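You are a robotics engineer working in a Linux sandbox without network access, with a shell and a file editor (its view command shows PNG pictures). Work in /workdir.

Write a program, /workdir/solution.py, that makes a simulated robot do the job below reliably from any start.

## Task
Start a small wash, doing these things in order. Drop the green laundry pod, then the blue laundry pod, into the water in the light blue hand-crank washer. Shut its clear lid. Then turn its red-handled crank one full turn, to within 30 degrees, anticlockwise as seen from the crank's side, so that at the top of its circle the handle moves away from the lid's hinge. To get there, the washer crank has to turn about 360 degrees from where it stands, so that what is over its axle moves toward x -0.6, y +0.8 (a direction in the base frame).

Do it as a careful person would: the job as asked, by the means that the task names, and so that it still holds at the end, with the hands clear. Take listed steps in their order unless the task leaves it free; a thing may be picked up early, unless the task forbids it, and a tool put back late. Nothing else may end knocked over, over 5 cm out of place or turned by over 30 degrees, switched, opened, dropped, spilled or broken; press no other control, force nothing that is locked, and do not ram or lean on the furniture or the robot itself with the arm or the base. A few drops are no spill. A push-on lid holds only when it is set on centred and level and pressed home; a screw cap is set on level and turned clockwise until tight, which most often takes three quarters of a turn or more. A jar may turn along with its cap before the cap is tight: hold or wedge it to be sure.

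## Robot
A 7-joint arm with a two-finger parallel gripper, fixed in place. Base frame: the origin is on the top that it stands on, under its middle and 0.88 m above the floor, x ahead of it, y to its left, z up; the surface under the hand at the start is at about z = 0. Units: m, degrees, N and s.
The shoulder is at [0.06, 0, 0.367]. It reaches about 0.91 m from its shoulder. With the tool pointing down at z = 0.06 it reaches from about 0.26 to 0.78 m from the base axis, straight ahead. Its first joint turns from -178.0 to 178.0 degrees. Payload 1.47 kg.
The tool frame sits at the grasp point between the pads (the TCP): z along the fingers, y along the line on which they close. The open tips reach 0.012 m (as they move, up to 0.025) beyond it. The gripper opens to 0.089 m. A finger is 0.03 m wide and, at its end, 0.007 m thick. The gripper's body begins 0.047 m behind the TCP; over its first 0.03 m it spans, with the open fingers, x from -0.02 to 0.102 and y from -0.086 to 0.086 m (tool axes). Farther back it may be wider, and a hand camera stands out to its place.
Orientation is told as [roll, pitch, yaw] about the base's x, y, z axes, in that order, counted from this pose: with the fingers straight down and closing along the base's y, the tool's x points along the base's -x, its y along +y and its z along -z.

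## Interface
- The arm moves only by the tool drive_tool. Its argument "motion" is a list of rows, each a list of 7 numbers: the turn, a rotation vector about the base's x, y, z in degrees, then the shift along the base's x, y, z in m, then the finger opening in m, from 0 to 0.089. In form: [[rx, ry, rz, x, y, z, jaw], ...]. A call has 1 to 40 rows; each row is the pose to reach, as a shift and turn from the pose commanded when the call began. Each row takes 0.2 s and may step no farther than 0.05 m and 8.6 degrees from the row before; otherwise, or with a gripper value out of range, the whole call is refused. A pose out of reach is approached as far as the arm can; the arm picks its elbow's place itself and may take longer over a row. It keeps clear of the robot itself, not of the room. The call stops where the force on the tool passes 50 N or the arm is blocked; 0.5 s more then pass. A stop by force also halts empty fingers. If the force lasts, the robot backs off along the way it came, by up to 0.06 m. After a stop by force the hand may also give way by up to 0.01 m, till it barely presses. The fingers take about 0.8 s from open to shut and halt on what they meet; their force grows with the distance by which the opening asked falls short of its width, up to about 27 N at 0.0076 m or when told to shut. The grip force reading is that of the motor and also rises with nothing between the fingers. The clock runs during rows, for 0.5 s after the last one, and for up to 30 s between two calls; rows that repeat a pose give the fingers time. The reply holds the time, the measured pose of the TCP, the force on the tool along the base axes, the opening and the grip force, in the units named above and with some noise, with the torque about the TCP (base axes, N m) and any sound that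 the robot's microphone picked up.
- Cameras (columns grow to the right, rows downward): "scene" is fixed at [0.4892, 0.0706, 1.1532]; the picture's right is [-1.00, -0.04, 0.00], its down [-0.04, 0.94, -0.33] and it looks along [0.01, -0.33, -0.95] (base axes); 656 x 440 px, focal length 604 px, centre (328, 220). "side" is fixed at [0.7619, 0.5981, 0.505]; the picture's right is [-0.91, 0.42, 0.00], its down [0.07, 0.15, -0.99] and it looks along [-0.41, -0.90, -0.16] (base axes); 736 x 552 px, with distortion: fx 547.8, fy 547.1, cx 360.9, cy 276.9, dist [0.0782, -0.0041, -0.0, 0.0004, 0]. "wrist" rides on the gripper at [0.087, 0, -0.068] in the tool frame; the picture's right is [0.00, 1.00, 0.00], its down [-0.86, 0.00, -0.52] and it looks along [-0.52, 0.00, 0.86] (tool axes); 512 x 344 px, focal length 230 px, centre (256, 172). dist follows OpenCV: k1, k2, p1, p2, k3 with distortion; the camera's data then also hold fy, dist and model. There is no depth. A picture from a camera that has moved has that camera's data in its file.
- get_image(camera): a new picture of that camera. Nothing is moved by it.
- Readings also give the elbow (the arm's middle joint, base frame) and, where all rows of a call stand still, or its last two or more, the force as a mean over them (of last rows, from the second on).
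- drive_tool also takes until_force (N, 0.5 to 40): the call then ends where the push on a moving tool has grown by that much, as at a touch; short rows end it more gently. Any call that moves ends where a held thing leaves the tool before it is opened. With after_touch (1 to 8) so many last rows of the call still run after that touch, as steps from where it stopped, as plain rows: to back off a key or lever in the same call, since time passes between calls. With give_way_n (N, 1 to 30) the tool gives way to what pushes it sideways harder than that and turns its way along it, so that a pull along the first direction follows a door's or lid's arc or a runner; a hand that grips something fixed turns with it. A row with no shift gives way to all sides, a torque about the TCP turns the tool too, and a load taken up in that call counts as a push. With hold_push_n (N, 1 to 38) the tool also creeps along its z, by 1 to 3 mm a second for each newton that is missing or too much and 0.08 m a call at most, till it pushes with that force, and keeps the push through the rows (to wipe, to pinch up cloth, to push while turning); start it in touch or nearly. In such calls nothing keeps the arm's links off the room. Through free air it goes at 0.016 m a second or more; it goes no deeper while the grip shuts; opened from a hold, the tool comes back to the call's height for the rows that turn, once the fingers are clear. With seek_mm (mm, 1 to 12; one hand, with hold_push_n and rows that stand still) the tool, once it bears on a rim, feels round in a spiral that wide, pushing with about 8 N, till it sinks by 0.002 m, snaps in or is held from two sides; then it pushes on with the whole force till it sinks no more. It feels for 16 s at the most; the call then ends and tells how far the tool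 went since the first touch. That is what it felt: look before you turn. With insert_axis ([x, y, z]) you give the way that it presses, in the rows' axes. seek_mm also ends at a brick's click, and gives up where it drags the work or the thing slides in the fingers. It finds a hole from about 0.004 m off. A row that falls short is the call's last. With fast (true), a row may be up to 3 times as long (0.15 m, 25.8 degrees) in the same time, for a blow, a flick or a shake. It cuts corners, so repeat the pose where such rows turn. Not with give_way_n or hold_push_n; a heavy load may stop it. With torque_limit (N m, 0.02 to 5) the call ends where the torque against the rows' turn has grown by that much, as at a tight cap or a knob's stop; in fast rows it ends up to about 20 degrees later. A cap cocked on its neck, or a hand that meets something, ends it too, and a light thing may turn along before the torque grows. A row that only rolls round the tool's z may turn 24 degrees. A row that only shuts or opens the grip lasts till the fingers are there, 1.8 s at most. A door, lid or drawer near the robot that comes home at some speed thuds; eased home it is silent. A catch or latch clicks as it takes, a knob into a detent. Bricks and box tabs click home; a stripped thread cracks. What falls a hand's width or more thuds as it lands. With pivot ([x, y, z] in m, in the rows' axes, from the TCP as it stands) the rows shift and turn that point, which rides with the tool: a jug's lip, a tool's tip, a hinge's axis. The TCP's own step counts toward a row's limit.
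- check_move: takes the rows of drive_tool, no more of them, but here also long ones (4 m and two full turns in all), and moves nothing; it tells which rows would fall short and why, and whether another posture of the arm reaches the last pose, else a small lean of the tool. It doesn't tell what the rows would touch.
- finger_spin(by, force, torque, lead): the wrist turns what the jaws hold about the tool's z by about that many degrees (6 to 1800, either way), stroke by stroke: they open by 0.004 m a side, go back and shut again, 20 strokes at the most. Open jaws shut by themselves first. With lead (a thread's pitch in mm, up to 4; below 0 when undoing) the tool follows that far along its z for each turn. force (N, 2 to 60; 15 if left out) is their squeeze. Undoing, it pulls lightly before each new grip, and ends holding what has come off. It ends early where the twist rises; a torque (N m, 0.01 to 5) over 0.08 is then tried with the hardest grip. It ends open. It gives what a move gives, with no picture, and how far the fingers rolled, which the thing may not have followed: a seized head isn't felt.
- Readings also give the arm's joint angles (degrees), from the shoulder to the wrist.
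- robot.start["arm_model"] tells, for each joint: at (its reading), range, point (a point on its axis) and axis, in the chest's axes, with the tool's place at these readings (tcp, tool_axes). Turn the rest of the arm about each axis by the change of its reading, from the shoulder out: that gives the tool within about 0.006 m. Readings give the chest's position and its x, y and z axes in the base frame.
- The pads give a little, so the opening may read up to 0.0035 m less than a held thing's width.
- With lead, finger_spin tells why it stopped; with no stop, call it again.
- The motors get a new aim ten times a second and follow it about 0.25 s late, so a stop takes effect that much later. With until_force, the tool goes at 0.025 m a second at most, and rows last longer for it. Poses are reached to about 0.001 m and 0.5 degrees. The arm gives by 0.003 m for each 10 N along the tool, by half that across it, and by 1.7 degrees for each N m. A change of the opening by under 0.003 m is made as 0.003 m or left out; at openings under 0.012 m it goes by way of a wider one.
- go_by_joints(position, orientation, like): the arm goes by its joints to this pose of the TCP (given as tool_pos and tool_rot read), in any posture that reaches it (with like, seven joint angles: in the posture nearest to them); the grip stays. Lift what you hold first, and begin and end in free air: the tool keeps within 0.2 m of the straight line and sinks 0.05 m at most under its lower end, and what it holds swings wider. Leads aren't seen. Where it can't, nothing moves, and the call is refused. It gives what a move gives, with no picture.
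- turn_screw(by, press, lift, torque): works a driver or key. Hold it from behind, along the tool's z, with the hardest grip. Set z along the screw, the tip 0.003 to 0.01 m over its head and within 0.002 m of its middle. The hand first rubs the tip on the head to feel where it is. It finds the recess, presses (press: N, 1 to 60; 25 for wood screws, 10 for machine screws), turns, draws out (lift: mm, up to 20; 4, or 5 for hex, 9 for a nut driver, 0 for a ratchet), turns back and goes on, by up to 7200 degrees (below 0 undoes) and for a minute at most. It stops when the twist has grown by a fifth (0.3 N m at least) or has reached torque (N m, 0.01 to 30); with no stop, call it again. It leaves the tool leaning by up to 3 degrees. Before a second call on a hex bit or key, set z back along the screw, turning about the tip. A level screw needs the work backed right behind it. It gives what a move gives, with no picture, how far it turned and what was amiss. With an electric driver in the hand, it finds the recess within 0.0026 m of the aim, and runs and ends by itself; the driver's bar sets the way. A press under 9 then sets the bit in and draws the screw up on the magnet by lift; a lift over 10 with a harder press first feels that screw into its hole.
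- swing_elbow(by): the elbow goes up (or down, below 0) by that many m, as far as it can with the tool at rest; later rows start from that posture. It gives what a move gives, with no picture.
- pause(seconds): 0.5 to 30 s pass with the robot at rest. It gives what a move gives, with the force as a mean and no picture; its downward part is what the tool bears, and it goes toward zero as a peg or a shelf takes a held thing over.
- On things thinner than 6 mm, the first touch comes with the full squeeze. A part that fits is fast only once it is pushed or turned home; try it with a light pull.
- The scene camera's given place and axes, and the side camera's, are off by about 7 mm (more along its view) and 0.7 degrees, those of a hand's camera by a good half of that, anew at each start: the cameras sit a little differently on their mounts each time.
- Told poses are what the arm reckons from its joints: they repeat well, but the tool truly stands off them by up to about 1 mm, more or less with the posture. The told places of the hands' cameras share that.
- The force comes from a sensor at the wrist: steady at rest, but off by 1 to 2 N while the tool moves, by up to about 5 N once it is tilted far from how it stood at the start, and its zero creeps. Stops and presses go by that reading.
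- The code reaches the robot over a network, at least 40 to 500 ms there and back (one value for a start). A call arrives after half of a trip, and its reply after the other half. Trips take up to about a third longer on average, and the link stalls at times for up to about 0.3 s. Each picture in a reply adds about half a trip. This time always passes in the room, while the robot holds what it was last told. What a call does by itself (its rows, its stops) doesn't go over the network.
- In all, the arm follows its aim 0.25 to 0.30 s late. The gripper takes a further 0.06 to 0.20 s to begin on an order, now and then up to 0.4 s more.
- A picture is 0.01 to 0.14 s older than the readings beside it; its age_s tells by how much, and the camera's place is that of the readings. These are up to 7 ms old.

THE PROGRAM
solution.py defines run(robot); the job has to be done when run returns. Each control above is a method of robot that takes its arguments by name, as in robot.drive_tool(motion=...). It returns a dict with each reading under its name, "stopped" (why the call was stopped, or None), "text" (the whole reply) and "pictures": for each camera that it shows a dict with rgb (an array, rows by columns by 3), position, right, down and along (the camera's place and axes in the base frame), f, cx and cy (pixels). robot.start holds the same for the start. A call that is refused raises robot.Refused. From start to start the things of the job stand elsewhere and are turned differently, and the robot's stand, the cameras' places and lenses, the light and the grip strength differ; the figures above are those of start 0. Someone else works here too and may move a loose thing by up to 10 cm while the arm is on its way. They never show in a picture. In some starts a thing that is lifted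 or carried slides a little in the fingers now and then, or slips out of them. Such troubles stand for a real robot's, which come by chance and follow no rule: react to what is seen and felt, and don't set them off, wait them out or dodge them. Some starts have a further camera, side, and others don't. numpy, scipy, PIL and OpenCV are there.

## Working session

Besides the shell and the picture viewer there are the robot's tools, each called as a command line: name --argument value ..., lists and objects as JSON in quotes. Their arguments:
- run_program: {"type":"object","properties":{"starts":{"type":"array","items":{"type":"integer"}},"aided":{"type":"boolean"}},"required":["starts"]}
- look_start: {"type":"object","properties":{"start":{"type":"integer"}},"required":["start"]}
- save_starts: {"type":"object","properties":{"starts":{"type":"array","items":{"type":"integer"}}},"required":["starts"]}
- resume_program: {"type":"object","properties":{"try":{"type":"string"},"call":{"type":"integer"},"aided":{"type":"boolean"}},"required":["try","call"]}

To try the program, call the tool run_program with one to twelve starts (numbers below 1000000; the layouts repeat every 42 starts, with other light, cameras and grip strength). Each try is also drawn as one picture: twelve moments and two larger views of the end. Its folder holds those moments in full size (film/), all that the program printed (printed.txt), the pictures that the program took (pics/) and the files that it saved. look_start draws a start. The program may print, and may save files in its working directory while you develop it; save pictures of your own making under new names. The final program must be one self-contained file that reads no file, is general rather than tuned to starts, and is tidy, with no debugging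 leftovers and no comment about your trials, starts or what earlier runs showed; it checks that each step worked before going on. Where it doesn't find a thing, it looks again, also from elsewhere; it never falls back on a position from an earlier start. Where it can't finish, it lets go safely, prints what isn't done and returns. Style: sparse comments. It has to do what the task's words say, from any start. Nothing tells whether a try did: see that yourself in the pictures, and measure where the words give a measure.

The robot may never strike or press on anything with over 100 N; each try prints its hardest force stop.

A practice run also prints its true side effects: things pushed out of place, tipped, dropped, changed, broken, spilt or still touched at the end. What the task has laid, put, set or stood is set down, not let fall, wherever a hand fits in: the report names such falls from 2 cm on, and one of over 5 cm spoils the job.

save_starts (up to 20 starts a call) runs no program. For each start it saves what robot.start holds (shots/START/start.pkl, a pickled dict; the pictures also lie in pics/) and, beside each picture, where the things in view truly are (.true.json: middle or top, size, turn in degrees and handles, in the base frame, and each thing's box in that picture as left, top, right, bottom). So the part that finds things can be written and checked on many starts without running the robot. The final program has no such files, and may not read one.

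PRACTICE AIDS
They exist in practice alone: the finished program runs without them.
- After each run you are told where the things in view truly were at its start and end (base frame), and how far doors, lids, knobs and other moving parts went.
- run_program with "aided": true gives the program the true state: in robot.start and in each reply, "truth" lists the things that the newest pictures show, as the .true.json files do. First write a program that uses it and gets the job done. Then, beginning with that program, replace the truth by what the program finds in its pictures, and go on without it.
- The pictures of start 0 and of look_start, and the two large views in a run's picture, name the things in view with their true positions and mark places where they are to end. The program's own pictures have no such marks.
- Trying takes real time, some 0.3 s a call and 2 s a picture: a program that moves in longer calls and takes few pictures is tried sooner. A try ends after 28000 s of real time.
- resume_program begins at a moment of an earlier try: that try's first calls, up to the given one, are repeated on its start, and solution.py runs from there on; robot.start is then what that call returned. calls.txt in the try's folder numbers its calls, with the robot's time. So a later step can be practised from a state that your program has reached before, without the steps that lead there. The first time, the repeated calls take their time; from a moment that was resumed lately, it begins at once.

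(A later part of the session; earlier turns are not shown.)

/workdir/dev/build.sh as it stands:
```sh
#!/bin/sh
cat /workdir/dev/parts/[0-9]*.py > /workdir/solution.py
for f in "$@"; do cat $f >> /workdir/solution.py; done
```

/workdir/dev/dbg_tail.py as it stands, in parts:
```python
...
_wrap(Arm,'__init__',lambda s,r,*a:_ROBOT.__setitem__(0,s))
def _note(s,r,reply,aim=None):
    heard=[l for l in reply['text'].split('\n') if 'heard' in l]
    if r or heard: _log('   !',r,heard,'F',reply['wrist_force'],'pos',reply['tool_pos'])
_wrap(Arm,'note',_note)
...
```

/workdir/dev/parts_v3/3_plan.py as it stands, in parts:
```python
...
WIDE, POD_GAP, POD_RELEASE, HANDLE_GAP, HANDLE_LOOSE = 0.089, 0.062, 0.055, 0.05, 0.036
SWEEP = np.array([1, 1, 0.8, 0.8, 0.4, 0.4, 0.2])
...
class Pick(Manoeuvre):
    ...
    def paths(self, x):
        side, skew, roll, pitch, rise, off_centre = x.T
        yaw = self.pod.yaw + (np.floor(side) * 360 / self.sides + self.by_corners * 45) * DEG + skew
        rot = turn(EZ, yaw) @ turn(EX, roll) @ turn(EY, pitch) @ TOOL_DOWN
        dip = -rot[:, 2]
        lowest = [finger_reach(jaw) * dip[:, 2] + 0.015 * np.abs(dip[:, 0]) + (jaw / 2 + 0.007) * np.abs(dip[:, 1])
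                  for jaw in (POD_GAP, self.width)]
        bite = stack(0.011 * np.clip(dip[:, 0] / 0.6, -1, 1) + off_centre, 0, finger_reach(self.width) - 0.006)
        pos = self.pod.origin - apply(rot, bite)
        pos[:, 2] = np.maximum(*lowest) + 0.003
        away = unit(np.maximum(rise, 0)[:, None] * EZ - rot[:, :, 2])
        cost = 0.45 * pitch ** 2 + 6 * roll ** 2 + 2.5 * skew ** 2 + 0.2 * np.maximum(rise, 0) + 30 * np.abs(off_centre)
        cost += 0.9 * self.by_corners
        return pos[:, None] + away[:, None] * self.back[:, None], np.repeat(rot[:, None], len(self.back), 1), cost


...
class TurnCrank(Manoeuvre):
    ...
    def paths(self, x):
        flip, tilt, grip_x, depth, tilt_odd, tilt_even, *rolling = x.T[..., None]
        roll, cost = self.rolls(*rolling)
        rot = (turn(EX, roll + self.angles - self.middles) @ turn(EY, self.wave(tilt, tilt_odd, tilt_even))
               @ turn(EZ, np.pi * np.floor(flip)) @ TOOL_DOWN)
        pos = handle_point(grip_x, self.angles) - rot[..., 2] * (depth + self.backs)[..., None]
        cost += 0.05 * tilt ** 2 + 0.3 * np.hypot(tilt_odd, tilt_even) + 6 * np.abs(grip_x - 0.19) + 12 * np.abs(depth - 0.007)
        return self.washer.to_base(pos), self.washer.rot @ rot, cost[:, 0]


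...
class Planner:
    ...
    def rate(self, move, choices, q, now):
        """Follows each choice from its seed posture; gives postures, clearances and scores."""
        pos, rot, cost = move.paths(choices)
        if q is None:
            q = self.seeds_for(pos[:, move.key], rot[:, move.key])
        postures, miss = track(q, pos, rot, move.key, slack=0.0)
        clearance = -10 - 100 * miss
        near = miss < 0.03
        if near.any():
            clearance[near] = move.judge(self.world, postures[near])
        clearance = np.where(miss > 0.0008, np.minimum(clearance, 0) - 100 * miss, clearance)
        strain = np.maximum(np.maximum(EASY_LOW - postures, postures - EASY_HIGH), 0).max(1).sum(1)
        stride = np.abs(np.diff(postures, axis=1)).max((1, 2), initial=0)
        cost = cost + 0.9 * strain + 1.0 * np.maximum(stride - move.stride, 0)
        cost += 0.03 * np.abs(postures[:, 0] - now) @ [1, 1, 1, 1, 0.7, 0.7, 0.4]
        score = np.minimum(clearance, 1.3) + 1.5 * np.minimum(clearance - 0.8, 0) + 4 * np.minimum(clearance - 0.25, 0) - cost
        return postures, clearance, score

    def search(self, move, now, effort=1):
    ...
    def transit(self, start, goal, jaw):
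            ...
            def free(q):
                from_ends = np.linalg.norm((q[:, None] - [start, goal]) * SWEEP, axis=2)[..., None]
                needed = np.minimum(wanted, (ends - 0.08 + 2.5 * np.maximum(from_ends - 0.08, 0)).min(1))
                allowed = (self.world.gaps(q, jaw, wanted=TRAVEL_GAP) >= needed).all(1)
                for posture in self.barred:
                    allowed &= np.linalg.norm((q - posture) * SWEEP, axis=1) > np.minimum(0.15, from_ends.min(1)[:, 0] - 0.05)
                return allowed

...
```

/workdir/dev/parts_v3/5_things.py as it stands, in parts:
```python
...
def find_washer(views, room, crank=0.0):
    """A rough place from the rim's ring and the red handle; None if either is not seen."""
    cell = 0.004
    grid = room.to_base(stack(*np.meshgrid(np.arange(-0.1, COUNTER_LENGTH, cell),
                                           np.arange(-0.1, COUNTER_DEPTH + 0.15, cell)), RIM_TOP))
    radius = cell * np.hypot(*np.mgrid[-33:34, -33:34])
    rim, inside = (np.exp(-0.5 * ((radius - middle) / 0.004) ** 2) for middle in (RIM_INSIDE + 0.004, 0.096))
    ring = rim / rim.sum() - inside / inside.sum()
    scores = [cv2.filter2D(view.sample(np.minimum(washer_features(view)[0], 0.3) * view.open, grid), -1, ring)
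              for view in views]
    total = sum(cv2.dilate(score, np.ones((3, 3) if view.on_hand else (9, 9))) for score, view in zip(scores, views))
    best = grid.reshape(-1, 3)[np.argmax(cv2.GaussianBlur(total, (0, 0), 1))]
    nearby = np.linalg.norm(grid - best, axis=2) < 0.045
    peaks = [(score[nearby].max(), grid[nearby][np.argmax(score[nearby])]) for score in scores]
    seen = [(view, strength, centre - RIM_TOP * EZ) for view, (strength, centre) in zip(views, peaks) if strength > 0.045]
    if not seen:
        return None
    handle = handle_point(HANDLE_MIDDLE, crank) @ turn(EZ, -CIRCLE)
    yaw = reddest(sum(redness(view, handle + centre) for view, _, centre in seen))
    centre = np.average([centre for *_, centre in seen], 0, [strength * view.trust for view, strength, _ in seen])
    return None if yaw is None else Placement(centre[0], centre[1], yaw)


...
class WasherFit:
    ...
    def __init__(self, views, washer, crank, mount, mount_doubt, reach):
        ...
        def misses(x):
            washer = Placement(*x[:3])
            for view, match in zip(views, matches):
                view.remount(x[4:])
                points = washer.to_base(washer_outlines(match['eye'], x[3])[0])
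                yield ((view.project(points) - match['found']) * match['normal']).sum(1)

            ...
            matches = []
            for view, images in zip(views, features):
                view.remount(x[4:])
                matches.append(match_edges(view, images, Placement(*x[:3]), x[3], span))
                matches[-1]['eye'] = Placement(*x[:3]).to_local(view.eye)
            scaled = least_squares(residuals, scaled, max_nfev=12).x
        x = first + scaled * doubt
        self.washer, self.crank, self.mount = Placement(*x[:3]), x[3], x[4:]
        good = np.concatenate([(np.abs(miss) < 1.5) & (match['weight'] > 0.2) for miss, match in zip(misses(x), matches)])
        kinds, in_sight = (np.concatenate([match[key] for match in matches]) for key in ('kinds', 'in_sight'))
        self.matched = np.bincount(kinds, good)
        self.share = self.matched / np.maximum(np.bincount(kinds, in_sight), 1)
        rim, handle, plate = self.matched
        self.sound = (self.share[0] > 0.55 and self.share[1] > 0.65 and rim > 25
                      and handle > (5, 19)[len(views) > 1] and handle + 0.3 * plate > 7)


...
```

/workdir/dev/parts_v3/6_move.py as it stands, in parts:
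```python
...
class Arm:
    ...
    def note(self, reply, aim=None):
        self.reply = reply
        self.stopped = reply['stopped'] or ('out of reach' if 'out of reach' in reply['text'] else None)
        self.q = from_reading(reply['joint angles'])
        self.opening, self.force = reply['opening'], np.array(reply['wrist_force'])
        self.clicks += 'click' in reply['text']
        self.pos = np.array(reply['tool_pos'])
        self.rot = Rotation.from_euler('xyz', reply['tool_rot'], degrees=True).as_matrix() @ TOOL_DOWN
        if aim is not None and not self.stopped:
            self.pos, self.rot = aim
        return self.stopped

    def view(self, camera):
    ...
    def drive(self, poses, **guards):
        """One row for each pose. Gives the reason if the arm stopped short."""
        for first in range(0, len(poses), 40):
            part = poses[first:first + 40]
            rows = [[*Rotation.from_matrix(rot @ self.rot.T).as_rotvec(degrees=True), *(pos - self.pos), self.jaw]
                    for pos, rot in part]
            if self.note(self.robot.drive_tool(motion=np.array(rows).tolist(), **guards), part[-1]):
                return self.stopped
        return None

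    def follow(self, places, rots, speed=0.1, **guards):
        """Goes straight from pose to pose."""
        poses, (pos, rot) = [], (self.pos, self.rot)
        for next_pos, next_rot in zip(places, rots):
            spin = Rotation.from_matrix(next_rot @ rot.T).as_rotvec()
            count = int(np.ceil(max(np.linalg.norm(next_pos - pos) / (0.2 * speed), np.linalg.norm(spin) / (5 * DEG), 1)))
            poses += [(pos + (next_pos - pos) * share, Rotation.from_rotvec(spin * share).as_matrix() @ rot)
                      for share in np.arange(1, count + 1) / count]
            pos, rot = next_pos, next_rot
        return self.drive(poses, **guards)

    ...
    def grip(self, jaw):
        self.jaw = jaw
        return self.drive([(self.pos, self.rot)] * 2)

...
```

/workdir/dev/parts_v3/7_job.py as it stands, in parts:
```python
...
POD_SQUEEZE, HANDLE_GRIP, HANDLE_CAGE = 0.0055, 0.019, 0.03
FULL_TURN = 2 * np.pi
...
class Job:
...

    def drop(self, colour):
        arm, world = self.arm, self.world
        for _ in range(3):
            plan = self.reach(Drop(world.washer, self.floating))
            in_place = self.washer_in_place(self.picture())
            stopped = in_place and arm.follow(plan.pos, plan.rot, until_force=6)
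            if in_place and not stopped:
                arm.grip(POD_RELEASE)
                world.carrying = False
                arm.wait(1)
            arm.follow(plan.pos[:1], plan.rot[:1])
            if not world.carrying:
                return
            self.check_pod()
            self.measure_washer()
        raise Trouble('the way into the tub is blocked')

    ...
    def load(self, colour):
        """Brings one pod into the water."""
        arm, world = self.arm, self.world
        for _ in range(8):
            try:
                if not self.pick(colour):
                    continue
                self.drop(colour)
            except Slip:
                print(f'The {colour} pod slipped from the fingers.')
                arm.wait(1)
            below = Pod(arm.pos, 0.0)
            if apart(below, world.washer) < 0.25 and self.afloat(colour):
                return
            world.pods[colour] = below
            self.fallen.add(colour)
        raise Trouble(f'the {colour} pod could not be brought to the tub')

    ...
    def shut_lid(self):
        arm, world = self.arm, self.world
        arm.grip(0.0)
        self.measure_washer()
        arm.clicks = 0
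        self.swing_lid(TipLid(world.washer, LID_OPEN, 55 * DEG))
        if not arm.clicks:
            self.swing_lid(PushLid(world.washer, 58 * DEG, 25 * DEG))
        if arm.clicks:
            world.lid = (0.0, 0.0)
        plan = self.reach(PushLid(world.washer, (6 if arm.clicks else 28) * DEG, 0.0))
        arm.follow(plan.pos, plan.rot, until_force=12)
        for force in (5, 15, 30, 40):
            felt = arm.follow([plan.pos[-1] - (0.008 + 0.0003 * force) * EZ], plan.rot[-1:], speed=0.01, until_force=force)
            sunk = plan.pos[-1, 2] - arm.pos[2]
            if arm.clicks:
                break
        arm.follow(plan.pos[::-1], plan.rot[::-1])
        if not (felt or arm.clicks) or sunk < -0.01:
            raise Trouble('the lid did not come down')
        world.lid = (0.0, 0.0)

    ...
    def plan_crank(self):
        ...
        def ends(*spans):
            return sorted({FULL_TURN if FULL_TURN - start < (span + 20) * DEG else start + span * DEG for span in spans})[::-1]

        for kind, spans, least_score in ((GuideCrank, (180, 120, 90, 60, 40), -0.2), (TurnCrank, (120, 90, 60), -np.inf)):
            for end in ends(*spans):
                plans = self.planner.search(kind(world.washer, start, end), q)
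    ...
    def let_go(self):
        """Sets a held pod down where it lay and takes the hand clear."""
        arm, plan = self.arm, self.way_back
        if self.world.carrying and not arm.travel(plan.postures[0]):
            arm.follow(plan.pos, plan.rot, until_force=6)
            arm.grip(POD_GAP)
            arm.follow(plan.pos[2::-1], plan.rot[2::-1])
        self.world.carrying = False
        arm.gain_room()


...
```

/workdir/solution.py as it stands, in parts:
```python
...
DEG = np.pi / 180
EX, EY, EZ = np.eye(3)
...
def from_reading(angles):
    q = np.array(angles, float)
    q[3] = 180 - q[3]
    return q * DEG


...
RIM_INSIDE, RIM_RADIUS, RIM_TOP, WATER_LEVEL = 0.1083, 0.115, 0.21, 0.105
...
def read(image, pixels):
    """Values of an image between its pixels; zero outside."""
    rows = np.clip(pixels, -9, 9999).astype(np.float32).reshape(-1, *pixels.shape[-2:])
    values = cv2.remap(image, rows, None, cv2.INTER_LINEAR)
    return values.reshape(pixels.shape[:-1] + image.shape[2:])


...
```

```bash
cd /workdir/dev; python3 - <<'E'
def sub(f,a,b):
    p='parts/'+f; s=open(p).read(); assert s.count(a)==1,(f,a,s.count(a)); open(p,'w').write(s.replace(a,b))
sub('3_plan.py',"""        cost += 0.05 * tilt ** 2 + 0.3 * np.hypot(tilt_odd, tilt_even) + 6 * np.abs(grip_x - 0.19) + 12 * np.abs(depth - 0.007)
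""","""        cost += 0.05 * tilt ** 2 + 0.3 * np.hypot(tilt_odd, tilt_even)
        cost += 6 * np.abs(grip_x - 0.19) + 12 * np.abs(depth - 0.007)
""")
sub('3_plan.py',"""        score = np.minimum(clearance, 1.3) + 1.5 * np.minimum(clearance - 0.8, 0) + 4 * np.minimum(clearance - 0.25, 0) - cost
        return postures, clearance, score
""","""        cost += 1.5 * np.maximum(0.8 - clearance, 0) + 4 * np.maximum(0.25 - clearance, 0)
        return postures, clearance, np.minimum(clearance, 1.3) - cost
""")
sub('3_plan.py',"""                    allowed &= np.linalg.norm((q - posture) * SWEEP, axis=1) > np.minimum(0.15, from_ends.min(1)[:, 0] - 0.05)
""","""                    berth = np.minimum(0.15, from_ends.min(1)[:, 0] - 0.05)
                    allowed &= np.linalg.norm((q - posture) * SWEEP, axis=1) > berth
""")
sub('3_plan.py',"cost = cost + 0.9 * strain + 1.0 * np.maximum(stride - move.stride, 0)","cost = cost + 0.9 * strain + np.maximum(stride - move.stride, 0)")
sub('3_plan.py',"""        cost = 0.45 * pitch ** 2 + 6 * roll ** 2 + 2.5 * skew ** 2 + 0.2 * np.maximum(rise, 0) + 30 * np.abs(off_centre)
        cost += 0.9 * self.by_corners
""","""        cost = 0.45 * pitch ** 2 + 6 * roll ** 2 + 2.5 * skew ** 2 + 0.2 * np.maximum(rise, 0)
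        cost += 30 * np.abs(off_centre) + 0.9 * self.by_corners
""")
sub('5_things.py',"""    seen = [(view, strength, centre - RIM_TOP * EZ) for view, (strength, centre) in zip(views, peaks) if strength > 0.045]
""","""    seen = [(view, strength, centre - RIM_TOP * EZ)
            for view, (strength, centre) in zip(views, peaks) if strength > 0.045]
""")
sub('5_things.py',"""        good = np.concatenate([(np.abs(miss) < 1.5) & (match['weight'] > 0.2) for miss, match in zip(misses(x), matches)])
""","""        good = np.concatenate([(np.abs(miss) < 1.5) & (match['weight'] > 0.2)
                               for miss, match in zip(misses(x), matches)])
""")
sub('6_move.py',"""            count = int(np.ceil(max(np.linalg.norm(next_pos - pos) / (0.2 * speed), np.linalg.norm(spin) / (5 * DEG), 1)))
            poses += [(pos + (next_pos - pos) * share, Rotation.from_rotvec(spin * share).as_matrix() @ rot)
""","""            shift = next_pos - pos
            count = int(np.ceil(max(np.linalg.norm(shift) / (0.2 * speed), np.linalg.norm(spin) / (5 * DEG), 1)))
            poses += [(pos + shift * share, Rotation.from_rotvec(spin * share).as_matrix() @ rot)
""")
sub('6_move.py',"""        self.reply = reply
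        self.stopped = reply['stopped'] or ('out of reach' if 'out of reach' in reply['text'] else None)
        self.q = from_reading(reply['joint angles'])
        self.opening, self.force = reply['opening'], np.array(reply['wrist_force'])
""","""        stopped = reply['stopped'] or ('out of reach' if 'out of reach' in reply['text'] else None)
        self.q, self.opening = from_reading(reply['joint angles']), reply['opening']
""")
sub('6_move.py',"""        if aim is not None and not self.stopped:
            self.pos, self.rot = aim
        return self.stopped
""","""        if aim is not None and not stopped:
            self.pos, self.rot = aim
        return stopped
""")
sub('6_move.py',"""            if self.note(self.robot.drive_tool(motion=np.array(rows).tolist(), **guards), part[-1]):
                return self.stopped
""","""            if stopped := self.note(self.robot.drive_tool(motion=np.array(rows).tolist(), **guards), part[-1]):
                return stopped
""")
sub('7_job.py',"    def drop(self, colour):","    def drop(self):")
sub('7_job.py',"self.drop(colour)","self.drop()")
sub('7_job.py',"""            felt = arm.follow([plan.pos[-1] - (0.008 + 0.0003 * force) * EZ], plan.rot[-1:], speed=0.01, until_force=force)
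""","""            pressed = plan.pos[-1] - (0.008 + 0.0003 * force) * EZ
            felt = arm.follow([pressed], plan.rot[-1:], speed=0.01, until_force=force)
""")
sub('7_job.py',"""            return sorted({FULL_TURN if FULL_TURN - start < (span + 20) * DEG else start + span * DEG for span in spans})[::-1]

        for kind, spans, least_score in ((GuideCrank, (180, 120, 90, 60, 40), -0.2), (TurnCrank, (120, 90, 60), -np.inf)):
""","""            stops = (start + span * DEG for span in spans)
            return sorted({FULL_TURN if stop > FULL_TURN - 20 * DEG else stop for stop in stops}, reverse=True)

        for kind, spans, least_score in ((GuideCrank, (180, 120, 90, 60, 40), -0.2),
                                         (TurnCrank, (120, 90, 60), -np.inf)):
""")
sub('7_job.py','''        """Sets a held pod down where it lay and takes the hand clear."""
        arm, plan = self.arm, self.way_back
''','''        """Frees the handle, or sets a held pod down where it lay, and takes the hand clear."""
        arm, plan = self.arm, self.way_back
        if arm.jaw in (HANDLE_GRIP, HANDLE_CAGE):
            arm.grip(HANDLE_GAP)
''')
s=open('dbg_tail.py').read()
s=s.replace("def _note(s,r,reply,aim=None):\n","def _note(s,r,reply,aim=None):\n    s.reply=reply\n")
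open('dbg_tail.py','w').write(s)
E
grep -n "\.stopped\|\.force\|\.reply" parts/*.py; ./build.sh; awk 'length>120{print FILENAME":"FNR": "length}' ../solution.py; python3 -c "import ast;ast.parse(open('/workdir/solution.py').read())"; grep -n "#" ../solution.py; grep -n -B3 "^# -----" ../solution.py | head -50
```

```text
57:# ---------------------------------------------------------------- kinematics
132:# ---------------------------------------------------------------- shapes and clearance
138:# Link (-1 is the base, 7 the tool), two ends, radius, number of spheres.
179:# The robot's own stand, in the base frame. Boxes are two corners, posts are x, y, radius, top.
185:# The workplace in its own frame: x along the wall from the sink, y out from the wall.
208:# The washer in its own frame: x along the crank's axle, y toward the lid's hinge.
375:# ---------------------------------------------------------------- planning
856:# ---------------------------------------------------------------- pictures
931:# ---------------------------------------------------------------- finding the workplace
933:# Hue, its spread, least saturation, and the box in the workplace's frame that shows that colour.
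1054:# ---------------------------------------------------------------- finding the washer and the pods
1271:# ---------------------------------------------------------------- moving
1386:# ---------------------------------------------------------------- the job
1409:    # -- getting about
1452:    # -- finding things
1569:    # -- the pods
1682:    # -- the lid
1715:    # -- the crank
54-        return (np.asarray(points) - self.origin) @ self.rot
55-
56-
57:# ---------------------------------------------------------------- kinematics
--
129-    return path, miss.max(1)
130-
131-
132:# ---------------------------------------------------------------- shapes and clearance
--
372-        return gap.min((0, 2))
373-
374-
375:# ---------------------------------------------------------------- planning
--
853-        return way
854-
855-
856:# ---------------------------------------------------------------- pictures
--
928-    return values.reshape(pixels.shape[:-1] + image.shape[2:])
929-
930-
931:# ---------------------------------------------------------------- finding the workplace
--
1051-    return score, room
1052-
1053-
1054:# ---------------------------------------------------------------- finding the washer and the pods
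--
1268-def over_counter(room, points, slack):
1269-    x, y, _ = np.moveaxis(room.to_local(points), -1, 0)
1270-    return (x > -slack) & (x < COUNTER_LENGTH) & (y > 0) & (y < COUNTER_DEPTH + slack)
1271:# ---------------------------------------------------------------- moving
--
1383-        return 'no way'
1384-
1385-
1386:# ---------------------------------------------------------------- the job
```

```bash
cd /workdir/dev; printf '\n\n' >> parts/5_things.py; ./build.sh dbg_tail.py; python3 -c "import ast;ast.parse(open('/workdir/solution.py').read())"; grep -n -B3 "^# -* moving" ../solution.py
```

```text
1270-    return (x > -slack) & (x < COUNTER_LENGTH) & (y > 0) & (y < COUNTER_DEPTH + slack)
1271-
1272-
1273:# ---------------------------------------------------------------- moving
```

run_program --starts '[1009,1010,1011,1012,1013,1015,1017,1018,1019,1021,1022,1023]'

```text
start 1009: the program ran to its end; ended at 303 s after 146 calls; force stops 0; side effects: none; picture: runs/057_start1009/film.png
truly, at the start (base frame, m): laundry pod middle [0.217, -0.027, 0.009], turned 61.0 degrees; hand-crank washer middle [0.665, -0.023, 0.109], turned 150.0 degrees; laundry pod middle [0.367, -0.144, 0.009], turned 82.0 degrees; hand-crank washer lid middle [0.627, -0.094, 0.333], turned to 74.7 degrees (shut 0.0, open 100.0); washer crank middle [0.531, 0.066, 0.201], turned to -0.0 degrees (shut 0.0, open 360.0); floor cleaner bottle middle [0.09, -0.309, 0.709], turned 172.0 degrees; floor cleaner bottle middle [0.091, -0.382, 0.709], turned 175.0 degrees; floor cleaner bottle cap middle [0.09, -0.309, 0.822], turned 172.0 degrees; drain cleaner bottle middle [-0.004, -0.309, 0.699], turned 179.0 degrees; floor cleaner bottle cap middle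 [0.091, -0.382, 0.822], turned 175.0 degrees; drain cleaner bottle middle [-0.004, -0.38, 0.699], turned -178.0 degrees; drain cleaner bottle cap middle [-0.004, -0.38, 0.802], turned -178.0 degrees; toilet cleaner bottle middle [-0.096, -0.312, 0.692], turned 171.0 degrees; toilet cleaner bottle middle [-0.092, -0.375, 0.692], turned -180.0 degrees; detergent dispenser pump middle [0.21, -0.342, 0.22], slid to -0.0 (shut 0.0, open 0.014); limescale remover bottle middle [-0.188, -0.311, 0.704], turned 178.0 degrees
truly, at the end (base frame, m): laundry pod middle [0.718, -0.031, 0.103], turned -2.0 degrees; hand-crank washer middle [0.665, -0.023, 0.109], turned 150.0 degrees; laundry pod middle [0.671, -0.016, 0.103], turned -20.0 degrees; hand-crank washer lid middle [0.672, -0.015, 0.218], turned to -0.0 degrees (shut 0.0, open 100.0); washer crank middle [0.531, 0.065, 0.201], turned to 359.1 degrees (shut 0.0, open 360.0)
truly, parts that move: hand-crank washer lid turns from 0 (shut) to 100 (open) degrees: 74.7 at the start, -0 to 74.7 on the way, -0 at the end; washer crank turns from 0 (shut) to 360 (open) degrees: -0 at the start, -0 to 359.1 on the way, 359.1 at the end; detergent dispenser pump slides from 0 (shut) to 14 (open) mm: -0 at the start, -0 to -0 on the way, -0 at the end; top centre laundry drawer slides from 0 (shut) to 420 (open) mm: 0 at the start, 0 to 0 on the way, 0 at the end; right laundry drawer slides from 0 (shut) to 420 (open) mm: 0 at the start, 0 to 0 on the way, 0 at the end; spin dryer power switch turns from 0 (shut) to 12 (open) degrees: -0 at the start, -0 to -0 on the way, -0 at the end
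Done: drop in the green pod
Done: drop in the blue pod
Done: shut the lid
Done: turn the crank

start 1010: the program ran to its end; ended at 270 s after 143 calls; force stops 0; side effects: none; picture: runs/057_start1010/film.png
truly, at the start (base frame, m): laundry pod middle [0.332, -0.124, 0.009], turned -66.0 degrees; hand-crank washer middle [0.678, -0.096, 0.109], turned 111.0 degrees; laundry pod middle [0.22, -0.157, 0.009], turned 121.0 degrees; hand-crank washer lid middle [0.604, -0.127, 0.333], turned to 74.7 degrees (shut 0.0, open 100.0); washer crank middle [0.63, 0.057, 0.201], turned to -0.0 degrees (shut 0.0, open 360.0); floor cleaner bottle middle [0.09, -0.309, 0.709], turned 172.0 degrees; floor cleaner bottle middle [0.091, -0.382, 0.709], turned 175.0 degrees; floor cleaner bottle cap middle [0.09, -0.309, 0.822], turned 172.0 degrees; drain cleaner bottle middle [-0.004, -0.309, 0.699], turned 179.0 degrees; floor cleaner bottle cap middle [0.091, -0.382, 0.822], turned 175.0 degrees; drain cleaner bottle cap middle [-0.004, -0.309, 0.802], turned 179.0 degrees; toilet cleaner bottle middle [-0.096, -0.312, 0.692], turned 171.0 degrees; detergent dispenser pump middle [0.21, -0.342, 0.22], slid to -0.0 (shut 0.0, open 0.014); dryer sheet box middle [0.722, -0.305, 0.635], turned -179.0 degrees; colour sheet box middle [0.722, -0.37, 0.635], turned -178.0 degrees; toilet cleaner bottle cap middle [-0.096, -0.312, 0.787], turned 171.0 degrees
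truly, at the end (base frame, m): laundry pod middle [0.614, -0.093, 0.102], turned 166.0 degrees; hand-crank washer middle [0.678, -0.096, 0.109], turned 111.0 degrees; laundry pod middle [0.751, -0.053, 0.103], turned 121.0 degrees; hand-crank washer lid middle [0.689, -0.095, 0.218], turned to -0.0 degrees (shut 0.0, open 100.0); washer crank middle [0.629, 0.057, 0.201], turned to 358.2 degrees (shut 0.0, open 360.0); dryer sheet box middle [0.722, -0.305, 0.635], turned -179.0 degrees; salt block middle [0.864, -0.313, 0.62], turned -177.0 degrees; colour sheet box middle [0.722, -0.37, 0.635], turned -178.0 degrees
truly, parts that move: hand-crank washer lid turns from 0 (shut) to 100 (open) degrees: 74.7 at the start, -0 to 74.7 on the way, -0 at the end; washer crank turns from 0 (shut) to 360 (open) degrees: -0 at the start, -0.1 to 358.2 on the way, 358.2 at the end; detergent dispenser pump slides from 0 (shut) to 14 (open) mm: -0 at the start, -0 to -0 on the way, -0 at the end; top centre laundry drawer slides from 0 (shut) to 420 (open) mm: 0 at the start, 0 to 0 on the way, 0 at the end; right laundry drawer slides from 0 (shut) to 420 (open) mm: 0 at the start, 0 to 0 on the way, 0 at the end; middle centre laundry drawer slides from 0 (shut) to 420 (open) mm: 0 at the start, 0 to 0 on the way, 0 at the end; spin dryer power switch turns from 0 (shut) to 12 (open) degrees: -0 at the start, -0 to -0 on the way, -0 at the end; spin dryer lid turns from 0 (shut) to 100 (open) degrees: -0 at the start, -0 to -0 on the way, -0 at the end
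Done: drop in the green pod
Done: drop in the blue pod
Done: shut the lid
Done: turn the crank

start 1011: the program ran to its end; ended at 367 s after 175 calls; force stops 0; side effects: none; picture: runs/057_start1011/film.png
truly, at the start (base frame, m): laundry pod middle [0.282, 0.029, 0.009], turned 172.0 degrees; hand-crank washer middle [0.58, -0.231, 0.109], turned 145.0 degrees; laundry pod middle [0.219, -0.059, 0.009], turned -133.0 degrees; hand-crank washer lid middle [0.536, -0.299, 0.333], turned to 74.7 degrees (shut 0.0, open 100.0); washer crank middle [0.453, -0.132, 0.201], turned to -0.0 degrees (shut 0.0, open 360.0)
truly, at the end (base frame, m): laundry pod middle [0.565, -0.179, 0.102], turned -121.0 degrees; hand-crank washer middle [0.58, -0.231, 0.109], turned 145.0 degrees; laundry pod middle [0.657, -0.219, 0.103], turned -124.0 degrees; hand-crank washer lid middle [0.587, -0.224, 0.218], turned to -0.0 degrees (shut 0.0, open 100.0); washer crank middle [0.452, -0.133, 0.201], turned to 358.9 degrees (shut 0.0, open 360.0); dryer sheet box middle [0.722, -0.305, 0.635], turned -179.0 degrees; colour sheet box middle [0.722, -0.37, 0.635], turned -178.0 degrees; detergent dispenser pump middle [0.21, -0.342, 0.22], slid to -0.0 (shut 0.0, open 0.014); colour sheet box middle [0.722, -0.436, 0.635], turned 178.0 degrees
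truly, parts that move: hand-crank washer lid turns from 0 (shut) to 100 (open) degrees: 74.7 at the start, -0 to 74.7 on the way, -0 at the end; washer crank turns from 0 (shut) to 360 (open) degrees: -0 at the start, -0 to 358.9 on the way, 358.9 at the end; detergent dispenser pump slides from 0 (shut) to 14 (open) mm: -0 at the start, -0 to -0 on the way, -0 at the end; top centre laundry drawer slides from 0 (shut) to 420 (open) mm: 0 at the start, 0 to 0 on the way, 0 at the end; right laundry drawer slides from 0 (shut) to 420 (open) mm: 0 at the start, 0 to 0 on the way, 0 at the end
The green pod slipped from the fingers.
Done: drop in the green pod
Done: drop in the blue pod
Done: shut the lid
Done: turn the crank

start 1012: the program ran to its end; ended at 249 s after 129 calls; force stops 0; side effects: none; picture: runs/057_start1012/film.png
truly, at the start (base frame, m): laundry pod middle [0.426, -0.126, 0.009], turned -65.0 degrees; hand-crank washer middle [0.696, -0.039, 0.109], turned 118.0 degrees; laundry pod middle [0.273, 0.037, 0.009], turned 105.0 degrees; hand-crank washer lid middle [0.626, -0.079, 0.333], turned to 74.7 degrees (shut 0.0, open 100.0); washer crank middle [0.628, 0.107, 0.201], turned to -0.0 degrees (shut 0.0, open 360.0)
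truly, at the end (base frame, m): laundry pod middle [0.759, 0.006, 0.103], turned -105.0 degrees; hand-crank washer middle [0.696, -0.039, 0.109], turned 118.0 degrees; laundry pod middle [0.719, -0.026, 0.103], turned -127.0 degrees; hand-crank washer lid middle [0.706, -0.037, 0.218], turned to -0.0 degrees (shut 0.0, open 100.0); washer crank middle [0.627, 0.106, 0.201], turned to 358.4 degrees (shut 0.0, open 360.0); dryer sheet box middle [0.722, -0.255, 0.635], turned -179.0 degrees; salt block middle [0.864, -0.263, 0.62], turned -177.0 degrees
truly, parts that move: hand-crank washer lid turns from 0 (shut) to 100 (open) degrees: 74.7 at the start, -0 to 74.7 on the way, -0 at the end; washer crank turns from 0 (shut) to 360 (open) degrees: -0 at the start, -0 to 358.4 on the way, 358.4 at the end; top centre laundry drawer slides from 0 (shut) to 420 (open) mm: 0 at the start, 0 to 0 on the way, 0 at the end; detergent dispenser pump slides from 0 (shut) to 14 (open) mm: -0 at the start, -0 to -0 on the way, -0 at the end; spin dryer power switch turns from 0 (shut) to 12 (open) degrees: -0 at the start, -0 to -0 on the way, -0 at the end; spin dryer lid turns from 0 (shut) to 100 (open) degrees: -0 at the start, -0 to -0 on the way, -0 at the end; spin dryer drum turns from 0 (shut) to 360 (open) degrees: -0 at the start, -0 to -0 on the way, -0 at the end; right laundry drawer slides from 0 (shut) to 420 (open) mm: 0 at the start, 0 to 0 on the way, 0 at the end
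Done: drop in the green pod
Done: drop in the blue pod
Done: shut the lid
Done: turn the crank

start 1013: the program ran to its end; ended at 390 s after 194 calls; force stops 1, the hardest at 61 N; side effects: none; picture: runs/057_start1013/film.png
truly, at the start (base frame, m): laundry pod middle [0.215, 0.044, 0.009], turned -152.0 degrees; hand-crank washer middle [0.661, 0.006, 0.109], turned -84.0 degrees; laundry pod middle [0.275, -0.212, 0.009], turned 101.0 degrees; hand-crank washer lid middle [0.74, 0.017, 0.333], turned to 74.7 degrees (shut 0.0, open 100.0); washer crank middle [0.668, -0.155, 0.201], turned to -0.0 degrees (shut 0.0, open 360.0)
truly, at the end (base frame, m): laundry pod middle [0.629, -0.06, 0.103], turned 14.0 degrees; hand-crank washer middle [0.661, 0.006, 0.109], turned -84.0 degrees; laundry pod middle [0.622, -0.012, 0.103], turned 171.0 degrees; hand-crank washer lid middle [0.65, 0.007, 0.218], turned to -0.0 degrees (shut 0.0, open 100.0); washer crank middle [0.672, -0.155, 0.201], turned to 356.1 degrees (shut 0.0, open 360.0); dryer sheet box middle [0.722, -0.305, 0.635], turned -179.0 degrees; colour sheet box middle [0.722, -0.37, 0.635], turned -178.0 degrees; salt block middle [0.864, -0.313, 0.62], turned -177.0 degrees
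truly, parts that move: hand-crank washer lid turns from 0 (shut) to 100 (open) degrees: 74.7 at the start, -0 to 74.7 on the way, -0 at the end; washer crank turns from 0 (shut) to 360 (open) degrees: -0 at the start, -0 to 356.1 on the way, 356.1 at the end; detergent dispenser pump slides from 0 (shut) to 14 (open) mm: -0 at the start, -0 to -0 on the way, -0 at the end; top centre laundry drawer slides from 0 (shut) to 420 (open) mm: 0 at the start, 0 to 0 on the way, 0 at the end; right laundry drawer slides from 0 (shut) to 420 (open) mm: 0 at the start, 0 to 0 on the way, 0 at the end; spin dryer lid turns from 0 (shut) to 100 (open) degrees: -0 at the start, -0 to -0 on the way, -0 at the end; spin dryer power switch turns from 0 (shut) to 12 (open) degrees: -0 at the start, -0 to -0 on the way, -0 at the end; spin dryer drum turns from 0 (shut) to 360 (open) degrees: -0 at the start, -0 to -0 on the way, -0 at the end
Done: drop in the green pod
Done: drop in the blue pod
Done: shut the lid
Done: turn the crank

start 1015: the program ran to its end; ended at 342 s after 174 calls; force stops 0; side effects: none; picture: runs/057_start1015/film.png
truly, at the start (base frame, m): laundry pod middle [0.279, -0.112, 0.009], turned 75.0 degrees; hand-crank washer middle [0.652, -0.068, 0.109], turned 74.0 degrees; laundry pod middle [0.374, 0.123, 0.009], turned -98.0 degrees; hand-crank washer lid middle [0.574, -0.048, 0.333], turned to 74.7 degrees (shut 0.0, open 100.0); washer crank middle [0.706, 0.083, 0.201], turned to -0.0 degrees (shut 0.0, open 360.0); floor cleaner bottle middle [0.04, -0.259, 0.709], turned 172.0 degrees; floor cleaner bottle middle [0.041, -0.332, 0.709], turned 175.0 degrees; drain cleaner bottle middle [-0.054, -0.259, 0.699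], turned 179.0 degrees; bulb box middle [0.381, -0.27, 0.995], turned -173.0 degrees; dryer sheet box middle [0.672, -0.255, 0.635], turned -179.0 degrees; drain cleaner bottle middle [-0.054, -0.33, 0.699], turned -178.0 degrees; bulb box middle [0.467, -0.271, 0.995], turned -171.0 degrees; colour sheet box middle [0.672, -0.32, 0.635], turned -178.0 degrees
truly, at the end (base frame, m): laundry pod middle [0.668, -0.005, 0.102], turned 8.0 degrees; hand-crank washer middle [0.652, -0.068, 0.109], turned 74.0 degrees; laundry pod middle [0.711, -0.095, 0.103], turned -97.0 degrees; hand-crank washer lid middle [0.66, -0.073, 0.218], turned to -0.0 degrees (shut 0.0, open 100.0); washer crank middle [0.701, 0.085, 0.201], turned to 355.4 degrees (shut 0.0, open 360.0); dryer sheet box middle [0.672, -0.255, 0.635], turned -179.0 degrees; salt block middle [0.814, -0.263, 0.62], turned -177.0 degrees; colour sheet box middle [0.672, -0.32, 0.635], turned -178.0 degrees; dryer sheet box middle [0.809, -0.339, 0.635], turned -176.0 degrees; colour sheet box middle [0.672, -0.386, 0.635], turned 178.0 degrees; washing soda box middle [0.952, -0.248, 0.655], turned 177.0 degrees
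truly, parts that move: hand-crank washer lid turns from 0 (shut) to 100 (open) degrees: 74.7 at the start, -0 to 74.7 on the way, -0 at the end; washer crank turns from 0 (shut) to 360 (open) degrees: -0 at the start, -0.2 to 355.4 on the way, 355.4 at the end; top centre laundry drawer slides from 0 (shut) to 420 (open) mm: 0 at the start, 0 to 0 on the way, 0 at the end; detergent dispenser pump slides from 0 (shut) to 14 (open) mm: -0 at the start, -0 to -0 on the way, -0 at the end; right laundry drawer slides from 0 (shut) to 420 (open) mm: 0 at the start, 0 to 0 on the way, 0 at the end; spin dryer power switch turns from 0 (shut) to 12 (open) degrees: -0 at the start, -0 to -0 on the way, -0 at the end; spin dryer lid turns from 0 (shut) to 100 (open) degrees: -0 at the start, -0 to -0 on the way, -0 at the end; spin dryer drum turns from 0 (shut) to 360 (open) degrees: -0 at the start, -0 to -0 on the way, -0 at the end
Done: drop in the green pod
Done: drop in the blue pod
Done: shut the lid
Done: turn the crank

start 1017: the program ran to its end; ended at 382 s after 188 calls; force stops 0; side effects: none; picture: runs/057_start1017/film.png
truly, at the start (base frame, m): laundry pod middle [0.339, -0.165, 0.009], turned -70.0 degrees; hand-crank washer middle [0.63, -0.168, 0.109], turned -162.0 degrees; laundry pod middle [0.494, 0.089, 0.009], turned 69.0 degrees; hand-crank washer lid middle [0.657, -0.243, 0.333], turned to 74.7 degrees (shut 0.0, open 100.0); washer crank middle [0.474, -0.208, 0.201], turned to -0.0 degrees (shut 0.0, open 360.0); dryer sheet box middle [0.672, -0.305, 0.635], turned -179.0 degrees
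truly, at the end (base frame, m): laundry pod middle [0.616, -0.234, 0.102], turned -18.0 degrees; hand-crank washer middle [0.63, -0.168, 0.109], turned -162.0 degrees; laundry pod middle [0.634, -0.131, 0.103], turned 28.0 degrees; hand-crank washer lid middle [0.629, -0.157, 0.218], turned to -0.0 degrees (shut 0.0, open 100.0); washer crank middle [0.475, -0.212, 0.201], turned to 355.5 degrees (shut 0.0, open 360.0); dryer sheet box middle [0.672, -0.305, 0.635], turned -179.0 degrees; colour sheet box middle [0.672, -0.37, 0.635], turned -178.0 degrees; salt block middle [0.814, -0.313, 0.62], turned -177.0 degrees; colour sheet box middle [0.672, -0.436, 0.635], turned 178.0 degrees; dryer sheet box middle [0.809, -0.389, 0.635], turned -176.0 degrees
truly, parts that move: hand-crank washer lid turns from 0 (shut) to 100 (open) degrees: 74.7 at the start, -0 to 74.7 on the way, -0 at the end; washer crank turns from 0 (shut) to 360 (open) degrees: -0 at the start, -0.1 to 355.5 on the way, 355.5 at the end; top centre laundry drawer slides from 0 (shut) to 420 (open) mm: 0 at the start, 0 to 0 on the way, 0 at the end; detergent dispenser pump slides from 0 (shut) to 14 (open) mm: -0 at the start, -0 to -0 on the way, -0 at the end; right laundry drawer slides from 0 (shut) to 420 (open) mm: 0 at the start, 0 to 0 on the way, 0 at the end; spin dryer power switch turns from 0 (shut) to 12 (open) degrees: -0 at the start, -0 to -0 on the way, -0 at the end; middle centre laundry drawer slides from 0 (shut) to 420 (open) mm: 0 at the start, 0 to 0 on the way, 0 at the end; spin dryer lid turns from 0 (shut) to 100 (open) degrees: -0 at the start, -0 to -0 on the way, -0 at the end
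Done: drop in the green pod
Done: drop in the blue pod
Done: shut the lid
Done: turn the crank

start 1018: the program ran to its end; ended at 468 s after 236 calls; force stops 0; side effects: none; picture: runs/057_start1018/film.png
truly, at the start (base frame, m): laundry pod middle [0.362, -0.062, 0.009], turned 49.0 degrees; hand-crank washer middle [0.647, 0.014, 0.109], turned -94.0 degrees; laundry pod middle [0.239, -0.071, 0.009], turned -40.0 degrees; hand-crank washer lid middle [0.728, 0.011, 0.333], turned to 74.7 degrees (shut 0.0, open 100.0); washer crank middle [0.627, -0.146, 0.201], turned to -0.0 degrees (shut 0.0, open 360.0)
truly, at the end (base frame, m): laundry pod middle [0.64, 0.008, 0.102], turned 130.0 degrees; hand-crank washer middle [0.647, 0.014, 0.109], turned -94.0 degrees; laundry pod middle [0.672, 0.062, 0.103], turned -71.0 degrees; hand-crank washer lid middle [0.637, 0.017, 0.218], turned to -0.0 degrees (shut 0.0, open 100.0); washer crank middle [0.631, -0.146, 0.201], turned to 355.2 degrees (shut 0.0, open 360.0); dryer sheet box middle [0.722, -0.305, 0.635], turned -179.0 degrees
truly, parts that move: hand-crank washer lid turns from 0 (shut) to 100 (open) degrees: 74.7 at the start, -0 to 74.7 on the way, -0 at the end; washer crank turns from 0 (shut) to 360 (open) degrees: -0 at the start, -0 to 355.2 on the way, 355.2 at the end; detergent dispenser pump slides from 0 (shut) to 14 (open) mm: -0 at the start, -0 to -0 on the way, -0 at the end; top centre laundry drawer slides from 0 (shut) to 420 (open) mm: 0 at the start, 0 to 0 on the way, 0 at the end; middle centre laundry drawer slides from 0 (shut) to 420 (open) mm: 0 at the start, 0 to 0 on the way, 0 at the end; spin dryer lid turns from 0 (shut) to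 100 (open) degrees: -0 at the start, -0 to -0 on the way, -0 at the end; spin dryer power switch turns from 0 (shut) to 12 (open) degrees: -0 at the start, -0 to -0 on the way, -0 at the end; spin dryer drum turns from 0 (shut) to 360 (open) degrees: -0 at the start, -0 to -0 on the way, -0 at the end
Done: drop in the green pod
The blue pod slipped from the fingers.
The blue pod slipped from the fingers.
Done: drop in the blue pod
Done: shut the lid
Done: turn the crank

start 1019: the program ran to its end; ended at 327 s after 173 calls; force stops 0; side effects: none; picture: runs/057_start1019/film.png
truly, at the start (base frame, m): laundry pod middle [0.234, 0.065, 0.009], turned -76.0 degrees; hand-crank washer middle [0.505, -0.046, 0.109], turned 157.0 degrees; laundry pod middle [0.275, -0.204, 0.009], turned -178.0 degrees; hand-crank washer lid middle [0.475, -0.12, 0.333], turned to 74.7 degrees (shut 0.0, open 100.0); washer crank middle [0.361, 0.027, 0.201], turned to -0.0 degrees (shut 0.0, open 360.0); floor cleaner bottle middle [0.09, -0.309, 0.709], turned 172.0 degrees
truly, at the end (base frame, m): laundry pod middle [0.509, -0.109, 0.103], turned -122.0 degrees; hand-crank washer middle [0.505, -0.046, 0.109], turned 157.0 degrees; laundry pod middle [0.556, -0.035, 0.103], turned 5.0 degrees; hand-crank washer lid middle [0.511, -0.037, 0.218], turned to -0.0 degrees (shut 0.0, open 100.0); washer crank middle [0.36, 0.023, 0.201], turned to 355.8 degrees (shut 0.0, open 360.0); dryer sheet box middle [0.722, -0.305, 0.635], turned -179.0 degrees
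truly, parts that move: hand-crank washer lid turns from 0 (shut) to 100 (open) degrees: 74.7 at the start, -0 to 74.7 on the way, -0 at the end; washer crank turns from 0 (shut) to 360 (open) degrees: -0 at the start, -0 to 355.8 on the way, 355.8 at the end; top centre laundry drawer slides from 0 (shut) to 420 (open) mm: 0 at the start, 0 to 0 on the way, 0 at the end; right laundry drawer slides from 0 (shut) to 420 (open) mm: 0 at the start, 0 to 0 on the way, 0 at the end; detergent dispenser pump slides from 0 (shut) to 14 (open) mm: -0 at the start, -0 to -0 on the way, -0 at the end
Done: drop in the green pod
Done: drop in the blue pod
Done: shut the lid
Done: turn the crank

start 1021: the program ran to its end; ended at 386 s after 207 calls; force stops 0; side effects: none; picture: runs/057_start1021/film.png
truly, at the start (base frame, m): laundry pod middle [0.364, -0.377, 0.009], turned -159.0 degrees; hand-crank washer middle [0.444, -0.57, 0.109], turned -146.0 degrees; laundry pod middle [0.225, -0.123, 0.009], turned -89.0 degrees; hand-crank washer lid middle [0.491, -0.635, 0.333], turned to 74.7 degrees (shut 0.0, open 100.0); washer crank middle [0.305, -0.651, 0.201], turned to -0.0 degrees (shut 0.0, open 360.0); dryer sheet box middle [0.295, -0.726, 0.635], turned 136.0 degrees
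truly, at the end (base frame, m): laundry pod middle [0.486, -0.577, 0.103], turned -146.0 degrees; hand-crank washer middle [0.444, -0.57, 0.109], turned -146.0 degrees; laundry pod middle [0.499, -0.512, 0.102], turned 139.0 degrees; hand-crank washer lid middle [0.44, -0.56, 0.218], turned to -0.0 degrees (shut 0.0, open 100.0); washer crank middle [0.305, -0.651, 0.201], turned to 359.8 degrees (shut 0.0, open 360.0); dryer sheet box middle [0.295, -0.726, 0.635], turned 136.0 degrees; colour sheet box middle [0.249, -0.772, 0.635], turned 137.0 degrees; salt block middle [0.39, -0.832, 0.62], turned 138.0 degrees; colour sheet box middle [0.202, -0.819, 0.635], turned 133.0 degrees; dryer sheet box middle [0.333, -0.882, 0.635], turned 139.0 degrees
truly, parts that move: hand-crank washer lid turns from 0 (shut) to 100 (open) degrees: 74.7 at the start, -0 to 74.7 on the way, -0 at the end; washer crank turns from 0 (shut) to 360 (open) degrees: -0 at the start, -0 to 359.8 on the way, 359.8 at the end; top centre laundry drawer slides from 0 (shut) to 420 (open) mm: 0 at the start, 0 to 0 on the way, 0 at the end; middle centre laundry drawer slides from 0 (shut) to 420 (open) mm: 0 at the start, 0 to 0 on the way, 0 at the end; spin dryer power switch turns from 0 (shut) to 12 (open) degrees: -0 at the start, -0 to -0 on the way, -0 at the end; spin dryer drum turns from 0 (shut) to 360 (open) degrees: -0 at the start, -0 to -0 on the way, -0 at the end; spin dryer lid turns from 0 (shut) to 100 (open) degrees: -0 at the start, -0 to -0 on the way, -0 at the end; detergent dispenser pump slides from 0 (shut) to 14 (open) mm: -0 at the start, -0 to -0 on the way, -0 at the end
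Done: drop in the green pod
Done: drop in the blue pod
Done: shut the lid
Done: turn the crank

start 1022: the program ran to its end; ended at 400 s after 195 calls; force stops 0; side effects: none; picture: runs/057_start1022/film.png
truly, at the start (base frame, m): laundry pod middle [0.339, -0.015, 0.009], turned 137.0 degrees; hand-crank washer middle [0.625, -0.059, 0.109], turned -47.0 degrees; laundry pod middle [0.369, -0.084, 0.009], turned 3.0 degrees; hand-crank washer lid middle [0.682, -0.002, 0.333], turned to 74.7 degrees (shut 0.0, open 100.0); washer crank middle [0.729, -0.182, 0.201], turned to -0.0 degrees (shut 0.0, open 360.0); dryer sheet box middle [0.722, -0.305, 0.635], turned -179.0 degrees; colour sheet box middle [0.722, -0.37, 0.635], turned -178.0 degrees
truly, at the end (base frame, m): laundry pod middle [0.625, -0.121, 0.103], turned -67.0 degrees; hand-crank washer middle [0.625, -0.059, 0.109], turned -47.0 degrees; laundry pod middle [0.607, 0.007, 0.103], turned -148.0 degrees; hand-crank washer lid middle [0.616, -0.064, 0.218], turned to -0.0 degrees (shut 0.0, open 100.0); washer crank middle [0.731, -0.18, 0.201], turned to 356.6 degrees (shut 0.0, open 360.0); dryer sheet box middle [0.722, -0.305, 0.635], turned -179.0 degrees; colour sheet box middle [0.722, -0.37, 0.635], turned -178.0 degrees; salt block middle [0.864, -0.313, 0.62], turned -177.0 degrees; colour sheet box middle [0.722, -0.436, 0.635], turned 178.0 degrees; dryer sheet box middle [0.859, -0.389, 0.635], turned -176.0 degrees
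truly, parts that move: hand-crank washer lid turns from 0 (shut) to 100 (open) degrees: 74.7 at the start, -0 to 74.7 on the way, -0 at the end; washer crank turns from 0 (shut) to 360 (open) degrees: -0 at the start, -0 to 356.6 on the way, 356.6 at the end; top centre laundry drawer slides from 0 (shut) to 420 (open) mm: 0 at the start, 0 to 0 on the way, 0 at the end; middle centre laundry drawer slides from 0 (shut) to 420 (open) mm: 0 at the start, 0 to 0 on the way, 0 at the end; spin dryer lid turns from 0 (shut) to 100 (open) degrees: -0 at the start, -0 to -0 on the way, -0 at the end; spin dryer power switch turns from 0 (shut) to 12 (open) degrees: -0 at the start, -0 to -0 on the way, -0 at the end; spin dryer drum turns from 0 (shut) to 360 (open) degrees: -0 at the start, -0 to -0 on the way, -0 at the end; left laundry drawer slides from 0 (shut) to 420 (open) mm: 0 at the start, 0 to 0 on the way, 0 at the end
Done: drop in the green pod
Done: drop in the blue pod
Done: shut the lid
Done: turn the crank

start 1023: the program ran to its end; ended at 374 s after 175 calls; force stops 0; side effects: none; picture: runs/057_start1023/film.png
truly, at the start (base frame, m): laundry pod middle [0.285, -0.021, 0.009], turned -52.0 degrees; hand-crank washer middle [0.606, -0.205, 0.109], turned -172.0 degrees; laundry pod middle [0.549, 0.005, 0.009], turned 38.0 degrees; hand-crank washer lid middle [0.619, -0.284, 0.333], turned to 74.7 degrees (shut 0.0, open 100.0); washer crank middle [0.445, -0.217, 0.201], turned to -0.0 degrees (shut 0.0, open 360.0); floor cleaner bottle middle [0.04, -0.309, 0.709], turned 172.0 degrees
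truly, at the end (base frame, m): laundry pod middle [0.633, -0.184, 0.102], turned 66.0 degrees; hand-crank washer middle [0.606, -0.205, 0.109], turned -172.0 degrees; laundry pod middle [0.554, -0.202, 0.103], turned -112.0 degrees; hand-crank washer lid middle [0.607, -0.194, 0.218], turned to -0.0 degrees (shut 0.0, open 100.0); washer crank middle [0.446, -0.222, 0.201], turned to 354.6 degrees (shut 0.0, open 360.0); dryer sheet box middle [0.672, -0.305, 0.635], turned -179.0 degrees; colour sheet box middle [0.672, -0.37, 0.635], turned -178.0 degrees; colour sheet box middle [0.672, -0.436, 0.635], turned 178.0 degrees; salt block middle [0.814, -0.313, 0.62], turned -177.0 degrees; dryer sheet box middle [0.809, -0.389, 0.635], turned -176.0 degrees; detergent dispenser pump middle [0.16, -0.342, 0.22], slid to -0.0 (shut 0.0, open 0.014)
truly, parts that move: hand-crank washer lid turns from 0 (shut) to 100 (open) degrees: 74.7 at the start, -0 to 74.7 on the way, -0 at the end; washer crank turns from 0 (shut) to 360 (open) degrees: -0 at the start, -0.1 to 354.6 on the way, 354.6 at the end; detergent dispenser pump slides from 0 (shut) to 14 (open) mm: -0 at the start, -0 to -0 on the way, -0 at the end; top centre laundry drawer slides from 0 (shut) to 420 (open) mm: 0 at the start, 0 to 0 on the way, 0 at the end; right laundry drawer slides from 0 (shut) to 420 (open) mm: 0 at the start, 0 to 0 on the way, 0 at the end; spin dryer power switch turns from 0 (shut) to 12 (open) degrees: -0 at the start, -0 to -0 on the way, -0 at the end; middle centre laundry drawer slides from 0 (shut) to 420 (open) mm: 0 at the start, 0 to 0 on the way, 0 at the end; spin dryer lid turns from 0 (shut) to 100 (open) degrees: -0 at the start, -0 to -0 on the way, -0 at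 the end
Done: drop in the green pod
Done: drop in the blue pod
Done: shut the lid
Done: turn the crank
```

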